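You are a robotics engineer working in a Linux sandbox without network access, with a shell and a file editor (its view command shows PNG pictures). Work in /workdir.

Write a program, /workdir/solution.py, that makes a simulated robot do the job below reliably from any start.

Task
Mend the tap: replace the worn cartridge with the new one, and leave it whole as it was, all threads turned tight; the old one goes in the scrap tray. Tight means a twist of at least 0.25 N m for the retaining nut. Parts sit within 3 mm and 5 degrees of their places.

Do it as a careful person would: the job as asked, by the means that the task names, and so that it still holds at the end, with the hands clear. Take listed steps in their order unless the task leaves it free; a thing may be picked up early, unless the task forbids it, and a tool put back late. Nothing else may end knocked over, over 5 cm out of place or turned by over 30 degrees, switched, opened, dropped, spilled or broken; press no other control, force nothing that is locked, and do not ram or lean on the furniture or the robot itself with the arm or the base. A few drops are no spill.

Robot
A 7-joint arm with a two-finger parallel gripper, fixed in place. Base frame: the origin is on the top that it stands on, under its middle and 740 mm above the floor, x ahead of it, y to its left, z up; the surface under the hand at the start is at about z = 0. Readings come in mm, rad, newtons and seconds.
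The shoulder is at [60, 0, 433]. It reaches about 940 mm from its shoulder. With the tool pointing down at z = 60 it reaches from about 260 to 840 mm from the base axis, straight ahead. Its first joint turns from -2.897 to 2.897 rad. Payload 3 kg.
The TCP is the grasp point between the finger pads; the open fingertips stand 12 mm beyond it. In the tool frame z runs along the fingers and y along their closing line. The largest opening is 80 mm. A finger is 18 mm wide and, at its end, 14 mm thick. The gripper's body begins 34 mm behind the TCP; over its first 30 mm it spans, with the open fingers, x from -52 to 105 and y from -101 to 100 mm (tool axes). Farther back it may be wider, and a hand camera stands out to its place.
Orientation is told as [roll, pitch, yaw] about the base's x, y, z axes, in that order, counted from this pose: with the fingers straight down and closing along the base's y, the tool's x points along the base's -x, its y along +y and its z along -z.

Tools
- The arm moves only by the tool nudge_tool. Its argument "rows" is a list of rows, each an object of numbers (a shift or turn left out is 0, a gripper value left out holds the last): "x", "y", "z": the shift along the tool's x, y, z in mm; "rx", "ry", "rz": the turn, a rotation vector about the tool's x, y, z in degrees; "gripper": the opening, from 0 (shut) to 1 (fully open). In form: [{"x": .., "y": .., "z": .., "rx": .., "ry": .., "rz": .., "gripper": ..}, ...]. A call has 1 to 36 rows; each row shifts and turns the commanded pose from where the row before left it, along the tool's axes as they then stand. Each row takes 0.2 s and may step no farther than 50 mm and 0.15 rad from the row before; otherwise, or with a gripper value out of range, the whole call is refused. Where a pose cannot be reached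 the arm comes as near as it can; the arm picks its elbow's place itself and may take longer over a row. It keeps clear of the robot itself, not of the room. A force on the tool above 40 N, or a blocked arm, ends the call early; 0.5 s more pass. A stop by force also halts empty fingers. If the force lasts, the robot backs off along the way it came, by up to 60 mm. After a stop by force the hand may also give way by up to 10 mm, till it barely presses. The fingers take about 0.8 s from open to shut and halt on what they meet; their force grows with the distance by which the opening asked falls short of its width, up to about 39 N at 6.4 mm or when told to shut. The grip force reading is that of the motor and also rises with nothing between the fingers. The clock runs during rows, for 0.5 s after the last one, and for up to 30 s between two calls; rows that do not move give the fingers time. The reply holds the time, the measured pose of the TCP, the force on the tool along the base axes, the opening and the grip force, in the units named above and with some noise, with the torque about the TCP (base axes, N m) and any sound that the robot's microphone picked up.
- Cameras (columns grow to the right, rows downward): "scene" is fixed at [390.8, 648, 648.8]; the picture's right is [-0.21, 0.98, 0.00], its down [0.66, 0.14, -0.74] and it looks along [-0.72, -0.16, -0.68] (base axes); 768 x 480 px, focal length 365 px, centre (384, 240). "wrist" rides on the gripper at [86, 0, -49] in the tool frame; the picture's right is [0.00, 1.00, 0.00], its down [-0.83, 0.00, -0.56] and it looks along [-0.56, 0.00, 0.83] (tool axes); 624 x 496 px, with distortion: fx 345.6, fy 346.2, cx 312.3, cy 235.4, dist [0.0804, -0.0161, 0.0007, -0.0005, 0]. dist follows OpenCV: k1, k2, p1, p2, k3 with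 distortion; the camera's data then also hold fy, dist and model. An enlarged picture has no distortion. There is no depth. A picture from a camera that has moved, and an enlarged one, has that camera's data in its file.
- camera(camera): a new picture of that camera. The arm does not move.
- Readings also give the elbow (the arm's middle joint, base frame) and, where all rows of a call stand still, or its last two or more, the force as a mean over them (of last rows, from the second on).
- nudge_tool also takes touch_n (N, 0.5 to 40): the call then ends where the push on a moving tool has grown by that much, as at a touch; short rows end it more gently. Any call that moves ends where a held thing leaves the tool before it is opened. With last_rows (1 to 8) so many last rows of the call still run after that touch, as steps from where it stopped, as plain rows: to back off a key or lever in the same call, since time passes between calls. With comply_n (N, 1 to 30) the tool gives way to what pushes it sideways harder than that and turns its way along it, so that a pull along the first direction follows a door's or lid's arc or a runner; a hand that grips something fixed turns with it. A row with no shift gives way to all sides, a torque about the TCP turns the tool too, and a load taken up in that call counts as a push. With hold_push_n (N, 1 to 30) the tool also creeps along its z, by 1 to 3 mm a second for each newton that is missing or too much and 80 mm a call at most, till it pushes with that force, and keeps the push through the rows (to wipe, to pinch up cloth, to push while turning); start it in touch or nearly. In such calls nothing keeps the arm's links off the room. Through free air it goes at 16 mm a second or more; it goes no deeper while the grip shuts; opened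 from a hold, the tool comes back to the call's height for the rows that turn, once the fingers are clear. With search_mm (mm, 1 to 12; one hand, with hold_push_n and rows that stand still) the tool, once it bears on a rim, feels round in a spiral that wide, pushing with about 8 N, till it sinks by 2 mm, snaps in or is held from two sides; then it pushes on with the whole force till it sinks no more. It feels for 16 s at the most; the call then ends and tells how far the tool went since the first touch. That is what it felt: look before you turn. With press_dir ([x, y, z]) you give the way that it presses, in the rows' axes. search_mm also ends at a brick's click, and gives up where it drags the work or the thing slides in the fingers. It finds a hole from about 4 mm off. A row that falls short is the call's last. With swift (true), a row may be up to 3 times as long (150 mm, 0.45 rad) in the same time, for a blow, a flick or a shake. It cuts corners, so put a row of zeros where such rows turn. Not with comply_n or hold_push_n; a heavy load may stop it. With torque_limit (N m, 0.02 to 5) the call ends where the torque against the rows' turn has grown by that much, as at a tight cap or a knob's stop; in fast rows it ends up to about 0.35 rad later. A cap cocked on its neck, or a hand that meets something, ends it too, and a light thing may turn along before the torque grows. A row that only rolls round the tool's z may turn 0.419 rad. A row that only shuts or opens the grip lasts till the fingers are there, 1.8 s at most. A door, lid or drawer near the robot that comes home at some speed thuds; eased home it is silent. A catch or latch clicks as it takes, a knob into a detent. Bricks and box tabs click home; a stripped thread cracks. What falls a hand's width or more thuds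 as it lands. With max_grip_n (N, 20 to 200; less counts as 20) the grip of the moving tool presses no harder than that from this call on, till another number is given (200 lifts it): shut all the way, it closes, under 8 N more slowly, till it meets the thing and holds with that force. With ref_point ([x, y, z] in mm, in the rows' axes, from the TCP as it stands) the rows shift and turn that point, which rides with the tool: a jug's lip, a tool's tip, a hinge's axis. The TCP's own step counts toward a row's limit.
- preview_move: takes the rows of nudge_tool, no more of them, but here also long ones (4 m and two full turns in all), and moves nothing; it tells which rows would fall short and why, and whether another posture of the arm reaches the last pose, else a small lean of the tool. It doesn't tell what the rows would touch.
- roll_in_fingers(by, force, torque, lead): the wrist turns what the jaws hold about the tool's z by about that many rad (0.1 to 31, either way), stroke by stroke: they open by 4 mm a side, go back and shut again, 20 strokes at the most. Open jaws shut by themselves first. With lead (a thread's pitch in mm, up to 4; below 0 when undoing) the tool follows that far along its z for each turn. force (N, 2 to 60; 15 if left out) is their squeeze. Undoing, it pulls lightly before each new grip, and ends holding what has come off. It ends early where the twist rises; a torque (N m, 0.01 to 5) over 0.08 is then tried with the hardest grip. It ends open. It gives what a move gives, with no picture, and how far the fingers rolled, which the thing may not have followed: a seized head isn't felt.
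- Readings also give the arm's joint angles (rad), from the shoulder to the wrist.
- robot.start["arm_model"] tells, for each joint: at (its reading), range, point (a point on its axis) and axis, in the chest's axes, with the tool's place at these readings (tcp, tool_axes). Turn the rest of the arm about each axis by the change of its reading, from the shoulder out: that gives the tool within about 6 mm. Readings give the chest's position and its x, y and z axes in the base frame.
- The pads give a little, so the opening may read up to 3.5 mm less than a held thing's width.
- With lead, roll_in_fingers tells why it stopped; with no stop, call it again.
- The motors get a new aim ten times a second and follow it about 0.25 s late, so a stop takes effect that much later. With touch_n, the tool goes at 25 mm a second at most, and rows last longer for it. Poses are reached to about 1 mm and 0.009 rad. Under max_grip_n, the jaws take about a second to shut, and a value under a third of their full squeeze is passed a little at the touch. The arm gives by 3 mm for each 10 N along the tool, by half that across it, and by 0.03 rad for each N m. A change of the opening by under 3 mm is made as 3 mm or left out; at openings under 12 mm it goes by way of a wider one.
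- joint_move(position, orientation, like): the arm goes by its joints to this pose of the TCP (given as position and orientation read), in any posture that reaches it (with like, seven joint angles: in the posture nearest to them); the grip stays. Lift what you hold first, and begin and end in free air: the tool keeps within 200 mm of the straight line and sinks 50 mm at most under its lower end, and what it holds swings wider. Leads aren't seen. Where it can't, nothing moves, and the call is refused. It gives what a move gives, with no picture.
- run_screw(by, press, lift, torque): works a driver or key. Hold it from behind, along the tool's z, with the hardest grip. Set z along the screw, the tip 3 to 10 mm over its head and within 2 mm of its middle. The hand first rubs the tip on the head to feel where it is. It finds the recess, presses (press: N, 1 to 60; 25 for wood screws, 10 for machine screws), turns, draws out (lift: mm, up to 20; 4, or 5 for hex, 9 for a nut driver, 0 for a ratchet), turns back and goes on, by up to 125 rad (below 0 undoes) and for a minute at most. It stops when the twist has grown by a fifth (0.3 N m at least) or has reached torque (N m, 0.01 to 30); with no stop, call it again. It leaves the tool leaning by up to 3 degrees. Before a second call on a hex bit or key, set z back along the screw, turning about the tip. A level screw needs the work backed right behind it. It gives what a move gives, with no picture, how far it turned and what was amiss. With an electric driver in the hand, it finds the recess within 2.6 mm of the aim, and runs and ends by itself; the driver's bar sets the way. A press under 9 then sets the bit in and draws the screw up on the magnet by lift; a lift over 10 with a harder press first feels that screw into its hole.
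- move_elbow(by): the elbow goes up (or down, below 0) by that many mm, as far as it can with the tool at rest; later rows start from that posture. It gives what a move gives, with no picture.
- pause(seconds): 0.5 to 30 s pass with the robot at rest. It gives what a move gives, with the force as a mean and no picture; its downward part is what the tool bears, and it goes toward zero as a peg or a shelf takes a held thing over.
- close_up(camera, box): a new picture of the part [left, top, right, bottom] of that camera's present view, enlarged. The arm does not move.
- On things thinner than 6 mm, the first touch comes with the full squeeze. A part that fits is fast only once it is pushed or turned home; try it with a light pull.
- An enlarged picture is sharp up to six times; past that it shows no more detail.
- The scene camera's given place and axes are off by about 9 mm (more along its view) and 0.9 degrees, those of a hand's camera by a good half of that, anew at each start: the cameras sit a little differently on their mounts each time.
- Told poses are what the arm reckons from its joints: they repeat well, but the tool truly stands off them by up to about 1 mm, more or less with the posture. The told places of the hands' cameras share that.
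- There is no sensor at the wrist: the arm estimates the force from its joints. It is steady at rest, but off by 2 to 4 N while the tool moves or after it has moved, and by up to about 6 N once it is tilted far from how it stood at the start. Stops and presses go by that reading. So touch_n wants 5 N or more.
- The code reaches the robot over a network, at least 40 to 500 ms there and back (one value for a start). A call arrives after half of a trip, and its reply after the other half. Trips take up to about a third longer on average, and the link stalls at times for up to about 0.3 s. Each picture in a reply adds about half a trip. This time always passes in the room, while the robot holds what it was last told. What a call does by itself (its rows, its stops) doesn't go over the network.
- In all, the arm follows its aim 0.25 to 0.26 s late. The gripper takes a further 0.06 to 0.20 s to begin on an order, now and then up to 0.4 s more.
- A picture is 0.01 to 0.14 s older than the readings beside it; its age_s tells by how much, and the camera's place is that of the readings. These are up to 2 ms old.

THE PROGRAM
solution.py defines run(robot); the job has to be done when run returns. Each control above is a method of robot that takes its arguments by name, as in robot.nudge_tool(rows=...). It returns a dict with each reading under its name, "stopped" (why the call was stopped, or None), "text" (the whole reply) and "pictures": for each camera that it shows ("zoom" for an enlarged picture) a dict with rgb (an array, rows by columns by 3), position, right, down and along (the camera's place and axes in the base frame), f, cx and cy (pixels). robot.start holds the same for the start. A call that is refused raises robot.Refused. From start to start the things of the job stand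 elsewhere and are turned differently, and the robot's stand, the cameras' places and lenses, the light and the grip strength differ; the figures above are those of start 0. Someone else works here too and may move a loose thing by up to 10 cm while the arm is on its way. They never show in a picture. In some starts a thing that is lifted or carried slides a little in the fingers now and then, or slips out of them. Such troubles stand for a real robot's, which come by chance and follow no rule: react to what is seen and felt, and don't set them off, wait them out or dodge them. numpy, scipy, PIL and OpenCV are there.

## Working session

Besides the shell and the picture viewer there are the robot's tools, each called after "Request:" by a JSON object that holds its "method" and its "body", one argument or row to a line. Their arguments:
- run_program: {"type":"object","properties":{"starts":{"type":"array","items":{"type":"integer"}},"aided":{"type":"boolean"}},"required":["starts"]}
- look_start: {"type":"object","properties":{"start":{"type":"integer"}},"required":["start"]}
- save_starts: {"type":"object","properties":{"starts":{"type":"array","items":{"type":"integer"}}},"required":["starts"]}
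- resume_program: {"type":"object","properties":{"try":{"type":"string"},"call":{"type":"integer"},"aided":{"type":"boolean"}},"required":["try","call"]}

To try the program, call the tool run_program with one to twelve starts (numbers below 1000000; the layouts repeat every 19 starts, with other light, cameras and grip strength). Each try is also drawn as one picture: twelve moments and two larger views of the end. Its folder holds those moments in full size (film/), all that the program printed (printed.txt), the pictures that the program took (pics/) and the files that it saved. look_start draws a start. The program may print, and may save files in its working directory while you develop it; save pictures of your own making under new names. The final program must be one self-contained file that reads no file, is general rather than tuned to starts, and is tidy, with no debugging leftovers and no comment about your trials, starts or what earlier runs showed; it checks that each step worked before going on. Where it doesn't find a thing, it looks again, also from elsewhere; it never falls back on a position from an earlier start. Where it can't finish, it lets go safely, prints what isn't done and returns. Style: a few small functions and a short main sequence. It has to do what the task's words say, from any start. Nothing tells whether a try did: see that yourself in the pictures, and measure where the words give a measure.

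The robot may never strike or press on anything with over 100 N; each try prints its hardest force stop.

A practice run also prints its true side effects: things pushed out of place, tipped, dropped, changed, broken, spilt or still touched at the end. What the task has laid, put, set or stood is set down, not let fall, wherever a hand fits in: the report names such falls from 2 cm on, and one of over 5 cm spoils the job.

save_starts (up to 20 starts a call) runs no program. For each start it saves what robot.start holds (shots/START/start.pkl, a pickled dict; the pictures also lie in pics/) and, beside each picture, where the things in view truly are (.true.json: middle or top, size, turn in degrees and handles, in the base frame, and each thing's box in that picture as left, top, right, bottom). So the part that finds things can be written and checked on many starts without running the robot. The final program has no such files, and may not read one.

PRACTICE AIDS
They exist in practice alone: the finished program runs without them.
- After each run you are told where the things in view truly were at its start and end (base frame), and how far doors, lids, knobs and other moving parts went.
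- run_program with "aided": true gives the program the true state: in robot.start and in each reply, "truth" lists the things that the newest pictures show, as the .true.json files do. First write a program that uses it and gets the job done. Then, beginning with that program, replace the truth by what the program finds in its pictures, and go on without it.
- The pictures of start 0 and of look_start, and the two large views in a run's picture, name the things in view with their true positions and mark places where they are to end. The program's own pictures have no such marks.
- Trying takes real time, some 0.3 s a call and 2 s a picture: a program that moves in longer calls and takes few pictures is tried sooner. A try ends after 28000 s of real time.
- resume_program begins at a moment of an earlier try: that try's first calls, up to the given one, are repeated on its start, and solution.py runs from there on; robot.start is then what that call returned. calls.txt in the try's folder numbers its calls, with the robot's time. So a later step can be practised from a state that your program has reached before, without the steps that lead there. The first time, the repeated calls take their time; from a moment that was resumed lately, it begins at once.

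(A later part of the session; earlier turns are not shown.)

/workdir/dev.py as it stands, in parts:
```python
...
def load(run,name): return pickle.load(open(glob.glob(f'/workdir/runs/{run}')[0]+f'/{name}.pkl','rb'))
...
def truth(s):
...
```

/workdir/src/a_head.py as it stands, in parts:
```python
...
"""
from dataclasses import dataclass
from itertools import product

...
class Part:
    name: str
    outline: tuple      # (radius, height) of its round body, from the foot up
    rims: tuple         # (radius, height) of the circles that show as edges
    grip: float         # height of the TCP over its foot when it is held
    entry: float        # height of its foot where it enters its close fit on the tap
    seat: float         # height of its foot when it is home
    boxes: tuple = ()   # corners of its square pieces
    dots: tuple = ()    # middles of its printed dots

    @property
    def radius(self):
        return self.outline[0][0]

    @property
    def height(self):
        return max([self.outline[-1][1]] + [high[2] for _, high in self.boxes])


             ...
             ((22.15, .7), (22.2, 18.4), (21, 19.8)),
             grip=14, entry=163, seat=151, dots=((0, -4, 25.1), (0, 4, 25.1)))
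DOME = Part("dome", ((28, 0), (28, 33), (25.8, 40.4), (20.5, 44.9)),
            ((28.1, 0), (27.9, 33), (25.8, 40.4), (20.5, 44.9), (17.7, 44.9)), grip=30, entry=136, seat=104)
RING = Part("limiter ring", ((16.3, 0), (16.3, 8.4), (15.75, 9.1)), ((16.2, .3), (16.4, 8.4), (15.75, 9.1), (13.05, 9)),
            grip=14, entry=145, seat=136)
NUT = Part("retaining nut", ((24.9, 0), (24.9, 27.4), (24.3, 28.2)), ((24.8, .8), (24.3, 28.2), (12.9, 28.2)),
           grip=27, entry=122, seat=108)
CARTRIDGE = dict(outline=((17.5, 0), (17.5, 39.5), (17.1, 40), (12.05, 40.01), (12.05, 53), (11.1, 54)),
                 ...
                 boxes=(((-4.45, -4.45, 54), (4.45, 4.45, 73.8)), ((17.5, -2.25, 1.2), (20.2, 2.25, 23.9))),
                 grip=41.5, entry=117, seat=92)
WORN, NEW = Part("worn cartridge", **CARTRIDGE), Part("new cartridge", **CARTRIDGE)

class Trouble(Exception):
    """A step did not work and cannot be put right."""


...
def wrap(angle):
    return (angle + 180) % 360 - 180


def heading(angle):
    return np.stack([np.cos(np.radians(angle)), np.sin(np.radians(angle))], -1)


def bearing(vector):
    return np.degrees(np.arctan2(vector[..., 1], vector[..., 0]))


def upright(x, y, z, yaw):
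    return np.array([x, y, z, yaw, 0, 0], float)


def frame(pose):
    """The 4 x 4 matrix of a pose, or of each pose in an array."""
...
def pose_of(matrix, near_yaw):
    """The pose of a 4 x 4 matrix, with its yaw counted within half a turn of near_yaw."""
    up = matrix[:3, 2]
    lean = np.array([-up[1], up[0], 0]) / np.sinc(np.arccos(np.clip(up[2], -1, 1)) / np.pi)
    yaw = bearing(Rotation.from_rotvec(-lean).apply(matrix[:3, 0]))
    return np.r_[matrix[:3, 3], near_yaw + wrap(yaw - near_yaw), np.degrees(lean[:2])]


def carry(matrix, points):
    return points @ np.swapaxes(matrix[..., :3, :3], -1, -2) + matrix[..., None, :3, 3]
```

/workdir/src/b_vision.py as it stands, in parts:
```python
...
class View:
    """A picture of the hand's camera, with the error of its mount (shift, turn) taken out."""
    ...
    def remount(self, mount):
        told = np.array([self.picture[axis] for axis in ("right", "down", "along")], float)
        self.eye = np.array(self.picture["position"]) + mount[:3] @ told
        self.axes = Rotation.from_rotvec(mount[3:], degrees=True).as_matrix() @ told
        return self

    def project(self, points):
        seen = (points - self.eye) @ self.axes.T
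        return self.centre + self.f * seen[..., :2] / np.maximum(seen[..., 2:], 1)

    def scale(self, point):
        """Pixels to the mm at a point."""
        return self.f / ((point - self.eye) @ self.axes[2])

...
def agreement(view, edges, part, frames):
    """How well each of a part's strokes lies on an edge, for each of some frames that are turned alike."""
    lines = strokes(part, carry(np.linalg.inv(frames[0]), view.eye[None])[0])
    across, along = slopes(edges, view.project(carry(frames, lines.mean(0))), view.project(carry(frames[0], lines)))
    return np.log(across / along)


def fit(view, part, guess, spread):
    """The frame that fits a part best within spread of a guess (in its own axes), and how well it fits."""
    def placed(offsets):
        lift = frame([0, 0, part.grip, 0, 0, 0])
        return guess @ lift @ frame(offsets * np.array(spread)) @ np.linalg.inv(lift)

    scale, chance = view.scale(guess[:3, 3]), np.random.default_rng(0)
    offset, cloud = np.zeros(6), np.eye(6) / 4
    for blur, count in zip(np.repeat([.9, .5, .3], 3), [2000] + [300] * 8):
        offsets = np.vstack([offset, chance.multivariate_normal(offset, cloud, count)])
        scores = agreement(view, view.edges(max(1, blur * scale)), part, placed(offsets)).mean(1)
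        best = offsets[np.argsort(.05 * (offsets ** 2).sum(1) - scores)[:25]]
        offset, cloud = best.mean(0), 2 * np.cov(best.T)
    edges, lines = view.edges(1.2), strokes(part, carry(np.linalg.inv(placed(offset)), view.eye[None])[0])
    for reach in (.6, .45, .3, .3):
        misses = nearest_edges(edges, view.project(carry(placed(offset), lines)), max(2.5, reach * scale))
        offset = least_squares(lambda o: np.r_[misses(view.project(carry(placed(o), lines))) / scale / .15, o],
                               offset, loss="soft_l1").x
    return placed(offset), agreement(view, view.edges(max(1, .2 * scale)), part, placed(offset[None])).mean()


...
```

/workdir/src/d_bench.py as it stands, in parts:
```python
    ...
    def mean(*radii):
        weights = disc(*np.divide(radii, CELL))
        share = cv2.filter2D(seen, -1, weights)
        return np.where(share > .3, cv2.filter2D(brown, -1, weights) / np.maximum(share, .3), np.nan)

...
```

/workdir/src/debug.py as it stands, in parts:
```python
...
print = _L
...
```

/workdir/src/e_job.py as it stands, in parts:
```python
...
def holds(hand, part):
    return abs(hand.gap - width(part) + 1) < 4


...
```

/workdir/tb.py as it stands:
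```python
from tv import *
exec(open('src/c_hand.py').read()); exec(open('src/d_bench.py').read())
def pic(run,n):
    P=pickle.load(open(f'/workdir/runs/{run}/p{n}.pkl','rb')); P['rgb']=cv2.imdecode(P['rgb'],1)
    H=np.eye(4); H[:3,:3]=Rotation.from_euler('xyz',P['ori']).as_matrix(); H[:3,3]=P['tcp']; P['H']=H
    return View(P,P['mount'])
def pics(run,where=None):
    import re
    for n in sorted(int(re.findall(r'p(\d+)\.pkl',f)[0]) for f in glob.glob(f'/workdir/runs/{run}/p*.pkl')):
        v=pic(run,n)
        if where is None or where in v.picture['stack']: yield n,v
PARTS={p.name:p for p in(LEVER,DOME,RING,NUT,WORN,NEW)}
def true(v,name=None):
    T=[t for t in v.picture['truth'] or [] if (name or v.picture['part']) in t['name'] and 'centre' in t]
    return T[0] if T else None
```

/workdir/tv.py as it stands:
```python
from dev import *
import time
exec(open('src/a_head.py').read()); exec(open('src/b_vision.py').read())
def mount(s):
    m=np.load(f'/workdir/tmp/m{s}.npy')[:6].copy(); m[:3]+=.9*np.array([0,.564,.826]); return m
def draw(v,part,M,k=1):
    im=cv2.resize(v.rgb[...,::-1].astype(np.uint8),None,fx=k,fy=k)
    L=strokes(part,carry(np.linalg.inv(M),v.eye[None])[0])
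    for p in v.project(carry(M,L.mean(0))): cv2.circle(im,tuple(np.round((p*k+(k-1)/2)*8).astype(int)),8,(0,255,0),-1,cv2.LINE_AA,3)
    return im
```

```bash
cd /workdir; cp -r src tmp/src_old; python3 - <<'E'
s=open('src/a_head.py').read()
s=s.replace("from dataclasses import dataclass\n","from dataclasses import dataclass, replace\n")
s=s.replace("grip=14, entry=163","grip=12.5, entry=163").replace("grip=30, entry=136","grip=28.5, entry=136").replace("grip=14, entry=145","grip=13.3, entry=145").replace("grip=27, entry=122","grip=25.5, entry=122").replace("grip=41.5","grip=40.3")
s=s.replace('''class Trouble(Exception):
    """A step did not work and cannot be put right."""''','''class Trouble(Exception):
    """A step did not work."""''')
s=s.replace('''def upright(x, y, z, yaw):
    return np.array([x, y, z, yaw, 0, 0], float)
''','''def posed(place, yaw=0, lean=0):
    """The pose at a place that faces the way of yaw, with its top leaning that way by lean."""
    return np.r_[place, yaw, lean * heading(yaw + 90)]


def raised(pose, by):
    return pose + [0, 0, by, 0, 0, 0]
''')
s=s.replace('''def carry(matrix, points):
    return points @ np.swapaxes(matrix[..., :3, :3], -1, -2) + matrix[..., None, :3, 3]
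''','''def carry(matrix, points):
    """Points of a frame, told in the axes that the frame is told in."""
    shift = matrix[..., None, :3, 3] if np.ndim(points) > 1 else matrix[:3, 3]
    return points @ np.swapaxes(matrix[..., :3, :3], -1, -2) + shift
''')
open('src/a_head.py','w').write(s)
s=open('src/b_vision.py').read()
s=s.replace("view.eye[None])[0]","view.eye)")
s=s.replace('''def fit(view, part, guess, spread):
    """The frame that fits a part best within spread of a guess (in its own axes), and how well it fits."""
    def placed(offsets):
        lift = frame([0, 0, part.grip, 0, 0, 0])
        return guess @ lift @ frame(offsets * np.array(spread)) @ np.linalg.inv(lift)
''','''def fit(view, part, guess, pivot, spread):
    """The frame that fits a part best, and how well. A guess is moved by about spread in the pivot's axes."""
    def placed(offsets):
        return pivot @ frame(offsets * np.array(spread)) @ np.linalg.inv(pivot) @ guess
''')
open('src/b_vision.py','w').write(s)
E
cat > src/c_hand.py <<'E'


# ---------------------------------------------------------------- the arm

SHOULDER = np.array([60, 0])
HIGH = 235                      # TCP height at which anything held clears the tap
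WRIST_RANGE = (-100, 190)       # the hand's yaw, counted from the arm's direction
TOOL_AXES = np.array([-1, 1, -1])
ROW_KEYS = ("x", "y", "z", "rx", "ry", "rz")
CAMERA_PLACE = np.array([-86, 0, 49])
CAMERA_AXES = np.array([[0, 1, 0], [.8261, 0, .5636], [.5636, 0, -.8261]])


def polar(pose):
    return np.r_[np.hypot(*(pose[:2] - SHOULDER)), bearing(pose[:2] - SHOULDER), pose[2:]]


def cartesian(pose):
    return np.r_[SHOULDER + pose[0] * heading(pose[1]), pose[2:]]


def wrist_turn(place, yaw):
    """How far a yaw of the hand at a place turns the wrist from the middle of its range."""
    return wrap(yaw - bearing(place[..., :2] - SHOULDER) - np.mean(WRIST_RANGE))


def wrist_strain(place, yaw):
    """0 in the middle of the wrist's range, 1 at its ends."""
    return abs(wrist_turn(place, yaw)) / (np.ptp(WRIST_RANGE) / 2)


def within_range(pose):
    """The same pose, with its yaw counted from the middle of the wrist's range."""
    return np.r_[pose[:3], polar(pose)[1] + np.mean(WRIST_RANGE) + wrist_turn(pose, pose[3]), pose[4:]]


class Hand:
    """The arm, its gripper and its camera.

    pose and frame tell where the hand is, aim where it has been sent to, and load how wide
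    the thing is that it holds. The pictures tell its place more truly than the readings do,
    so the readings are corrected by the offsets that the last pictures showed.
    """

    def __init__(self, robot):
        self.robot, self.mount, self.offsets = robot, np.zeros(6), [np.zeros(3)]
        self.load, self.heard = None, ""
        self.read(robot.start)
        self.first, self.aim = self.take(robot.start["pictures"]["wrist"]), self.pose

    def read(self, reply):
        self.joints, self.gap, self.twist = reply["joint angles"], reply["finger_gap"], reply["torque"][2]
        self.told = np.array(reply["position"])
        self.heard += str(reply.get("heard", ""))
        self.stand(Rotation.from_euler("xyz", reply["orientation"]).as_matrix(),
                   self.told + np.mean(self.offsets[-3:], 0))

    def stand(self, axes, place):
        self.frame = np.vstack([np.c_[axes, place], [0, 0, 0, 1]])
        self.pose = pose_of(self.frame, np.degrees(self.joints[0] + self.joints[2] - self.joints[6]))

    def take(self, picture):
        """Learn the hand's place from a picture; gives its view and the hand's frame."""
        axes = np.array([picture[axis] for axis in ("right", "down", "along")]).T @ CAMERA_AXES
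        self.stand(axes, picture["position"] - axes @ CAMERA_PLACE)
        self.offsets.append(self.pose[:3] - self.told)
        return View(picture, self.mount), self.frame

    def look(self, point=None, half=0):
        """The camera's whole view, or an enlarged one of half mm to each side of a point."""
        view, then = self.first
        size = np.array(view.rgb.shape[1::-1])
        middle = reach = size / 2
        if point is not None:
            point = carry(then @ np.linalg.inv(self.frame), point)
            reach = np.clip(size * half * view.scale(point) / size[1], size / 20, size / 2)
            middle = np.clip(view.remount(self.mount).project(point), reach, size - reach)
        box = np.r_[middle - reach, middle + reach].round().astype(int).tolist()
        return self.take(self.robot.close_up(camera="wrist", box=box)["pictures"]["zoom"])[0]

    def command(self, control, goal, **arguments):
        """Call a control that is to end at goal; tells why it was stopped, if it was."""
        try:
            reply = control(**arguments)
        except self.robot.Refused as refusal:
            raise Trouble(f"a move was refused: {refusal}")
        self.read(reply)
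        astray = reply["stopped"] or np.linalg.norm(self.pose - goal) > 5
        self.aim = self.pose.copy() if astray else goal + (self.pose - goal) / 3
        if self.load and (self.gap < self.load - 4 or "left the tool" in str(reply["stopped"])):
            raise Trouble("a part slipped out of the fingers")
        return reply["stopped"]

    def follow(self, path, **options):
        frames, rows = frame(path), []
        for step in np.linalg.inv(frames[:-1]) @ frames[1:]:
            turn = Rotation.from_matrix(step[:3, :3]).as_rotvec(degrees=True)
            rows.append(dict(zip(ROW_KEYS, np.r_[step[:3, 3] * TOOL_AXES, turn * TOOL_AXES].tolist())))
        for first in range(0, len(rows), 36):
            goal = np.array(path[min(first + 36, len(rows))])
            stopped = self.command(self.robot.nudge_tool, goal, rows=rows[first:first + 36], **options)
            if stopped:
                return stopped
        return None

    def steps_to(self, goal, step, turn=7.5):
        way = goal - self.aim
        return int(max(np.linalg.norm(way[:3]) / step, np.linalg.norm(way[3:]) / turn)) + 2

    def line(self, goal, step=35, **options):
        return self.follow(np.linspace(self.aim, goal, self.steps_to(goal, step)), **options)

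    def rise(self, by, step=35, **options):
        return self.line(raised(self.aim, by), step, **options)

    def clear(self):
        """Go straight up to where the hand is clear of the work."""
        if self.aim[2] < HIGH - 5 and self.rise(HIGH - self.aim[2], 25):
            raise Trouble("the hand was stopped on its way up")

    def reach(self, goal, step=35):
        """Go to a pose in free air."""
        for _ in range(3):
            if self.line(goal, step):
                break
            if np.linalg.norm(self.pose - goal) < 2.5:
                return
        raise Trouble("the arm did not get to a place")

    def swing(self, goal):
        arc = np.linspace(polar(self.aim), polar(goal), self.steps_to(goal, 33))
        if self.follow([cartesian(pose) for pose in arc]):
            raise Trouble("the arm was stopped on its way")
        if np.linalg.norm(self.pose - goal) > 3:
            self.reach(goal)

    def travel(self, goal):
        """Rise, swing round the shoulder over everything, and end over the goal."""
        self.clear()
        if abs(self.joints[2]) > 1.3:
            self.unwind()
        elif abs(self.joints[2]) > .5:
            self.command(self.robot.move_elbow, self.aim, by=150)
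        self.swing(within_range(raised(goal, max(HIGH - goal[2], 0))))

    def unwind(self):
        """Turn a twisted upper arm back, at a place where it stands upright."""
        direction = polar(self.pose)[1]
        goal = cartesian(posed([480, direction, 300], direction + 45))
        self.swing(goal)
        like = [np.radians(direction), 0, 0, self.joints[3], 0, self.joints[5], np.radians(-45)]
        self.command(self.robot.joint_move, goal, position=goal[:3].tolist(), like=np.array(like).tolist(),
                     orientation=[0, 0, float(np.radians(wrap(goal[3])))])

    def roll(self, angle, step=22, **options):
        """Turn about the upright fingers; a positive angle is counter-clockwise seen from above."""
        count = int(abs(angle) / step) + 1
        goal, rows = self.aim + [0, 0, 0, angle, 0, 0], [{"rz": float(-angle / count)}] * count
        return self.command(self.robot.nudge_tool, goal, rows=rows, **options)

    def fingers(self, gap):
        self.load = None
        self.command(self.robot.nudge_tool, self.aim, rows=[{"gripper": float(min(gap / 80, 1))}, {"x": 0}])

    def shut(self, part):
        self.fingers(0)
        if abs(self.gap + 1 - part.width) > 3:
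            raise Trouble(f"the fingers missed the {part.name}")
        self.load = self.gap
E
python3 - <<'E'
s=open('/workdir/src/a_head.py').read()
s=s.replace('''    @property
    def radius(self):
        return self.outline[0][0]
''','''    @property
    def radius(self):
        return self.outline[0][0]

    @property
    def width(self):
        return 2 * self.radius
''')
open('/workdir/src/a_head.py','w').write(s)
E
grep -n "left the tool" runs/02[12]_*/log.txt | cut -c1-260
```

```text
runs/021_start21/log.txt:318: 323.0   #186 nudge_29  [ 516.2 -249.7  234.5   -6.1    0.1   -0. ] F [0.0, -1.0, 0.4] Tz -0.02 gap 11.1 q3 0.3 stopped in row 15: the held thing left the tool; the commanded pose is now the measured one 
runs/021_start28/log.txt:299: 300.2    #174 nudge_6  [687.6 514.1 233.7 219.2  16.  -19.2] F [-0.3, 1.2, -1.6] Tz -0.18 gap 0.0 q3 0.3 stopped in row 6: the held thing left the tool; the commanded pose is now the measured one {'heard': 'thud'}
runs/022_start28/log.txt:117: 107.0  #78 nudge_3  [686.8 513.6 149.6 219.2  15.6 -19.5] F [-0.2, 1.9, -0.9] Tz -0.35 gap 0.0 q3 0.3 stopped in row 3: the held thing left the tool; the commanded pose is now the measured one 
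runs/022_start40/log.txt:118: 103.2  #78 nudge_2  [ 668.3 -182.6   79.2   49.9   -0.2   -0.1] F [0.2, 0.1, 1.6] Tz 0.28 gap 8.6 q3 0.1 stopped in row 2: the held thing left the tool; the commanded pose is now the measured one 
```

```bash
cd /workdir; python3 - <<'E'
from tb import *
import re
for s in range(19):
    T=truth(s); c=np.array(T['cover dome']['centre'][:2]); sp=heading(T['cover dome']['yaw']-90)
    S=pickle.load(open(f'shots/{s}/start.pkl','rb')); p=np.array(S['position'][:2])
    l=T.get('tap leaflet')
    f=lambda q:'(%4.0f %4.0f)'%((np.array(q[:2])-c)@sp,(np.array(q[:2])-c)@[-sp[1],sp[0]])
    d=polar(np.r_[c,0])[1]
    print(s,'tcp',f(p),'leaflet',l and f(l['centre']),l and l['size'],'shoulder',f(SHOULDER),'new',f(T['new cartridge']['centre']),'tray',f(T['scrap tray']['centre']),'lookout',f(SHOULDER+480*heading(d)))
E
for s in 19 21 28 40 41 42 43 44 46 48 49 50; do python3 - <<E
from tb import *
v=pic('022_start$s',2); s=$s%19; T=truth(s); c=np.array(T['cover dome']['centre'][:2]); sp=heading(T['cover dome']['yaw']-90)
p=SHOULDER+480*heading(polar(np.array(v.picture['tcp']))[1]); print($s,((p-c)@sp).round(),((p-c)@[-sp[1],sp[0]]).round())
E
done
```

```text
0 tcp (-287   93) leaflet (-327  215) [420.0, 193.0, 265.0] shoulder ( -54 -360) new (-118  185) tray ( -34  376) lookout (  17  115)
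1 tcp (-102  146) leaflet (-313   20) [420.0, 193.0, 265.0] shoulder (-122 -368) new ( -74  389) tray (  27  226) lookout (  29   88)
2 tcp ( -81   79) leaflet (-368  111) [420.0, 193.0, 265.0] shoulder (-264 -300) new ( -82  308) tray (  -3  169) lookout (  53   60)
3 tcp (-339  280) leaflet (-343  245) [420.0, 193.0, 265.0] shoulder ( -56  598) new ( -53  284) tray (-108  118) lookout ( -11  120)
4 tcp ( 155  -29) leaflet (-348  110) [420.0, 193.0, 265.0] shoulder (-164 -350) new (-110  275) tray ( -98  125) lookout (  40   85)
5 tcp ( 227 -194) leaflet (-339  130) [420.0, 193.0, 265.0] shoulder (-214 -350) new (  47  253) tray ( -83  194) lookout (  36   60)
6 tcp (-274  138) leaflet (-333   95) [420.0, 193.0, 265.0] shoulder ( -71 -317) new (-132  148) tray (   4  185) lookout (  34  151)
7 tcp ( 163   -8) leaflet (-269  225) [420.0, 193.0, 265.0] shoulder (-121 -317) new (-102  -14) tray ( -48  161) lookout (  50  131)
8 tcp ( 164 -274) leaflet (-350   71) [420.0, 193.0, 265.0] shoulder (-264 -350) new (  82  124) tray (-113  124) lookout (  25   33)
9 tcp (-288  113) leaflet (-358   18) [420.0, 193.0, 265.0] shoulder ( -72 -368) new (  10  440) tray (-122  220) lookout (  20  103)
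10 tcp ( 207   53) leaflet (-322   52) [420.0, 193.0, 265.0] shoulder (-107 -317) new (  63  182) tray (-112  264) lookout (  46  137)
11 tcp (-313    0) leaflet (-325   99) [420.0, 193.0, 265.0] shoulder ( -21 -368) new ( -69  381) tray ( -51  223) lookout (   6  112)
12 tcp (-115  115) leaflet (-368  225) [420.0, 193.0, 265.0] shoulder (-172 -317) new (  69  289) tray (-125  129) lookout (  57  105)
13 tcp ( 277  -28) leaflet (-284  102) [420.0, 193.0, 265.0] shoulder ( -21 -368) new ( -70  433) tray (  26  244) lookout (   6  112)
14 tcp (-374  152) leaflet (-340  121) [420.0, 193.0, 265.0] shoulder (-122 -318) new (-183  192) tray (  52  187) lookout (  50  130)
15 tcp (-247  226) leaflet (-363  111) [420.0, 193.0, 265.0] shoulder (-257  598) new (   7  351) tray ( -40  187) lookout ( -67  156)
16 tcp ( 208 -103) leaflet (-354  207) [420.0, 193.0, 265.0] shoulder (-114 -350) new (  -9  402) tray ( -94  211) lookout (  35  106)
17 tcp ( 297 -137) leaflet (-342   74) [420.0, 193.0, 265.0] shoulder (-154 -360) new (  56  133) tray ( -98  149) lookout (  35   81)
18 tcp (  20  207) leaflet (-367  202) [420.0, 193.0, 265.0] shoulder (-156  598) new ( -98  288) tray (-123  122) lookout ( -35  133)
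19 66.0 105.0
21 170.0 -95.0
28 53.0 96.0
40 -192.0 175.0
41 -51.0 118.0
42 260.0 -124.0
43 -184.0 129.0
44 179.0 92.0
46 83.0 -18.0
48 288.0 -45.0
49 -250.0 54.0
50 -137.0 161.0
```

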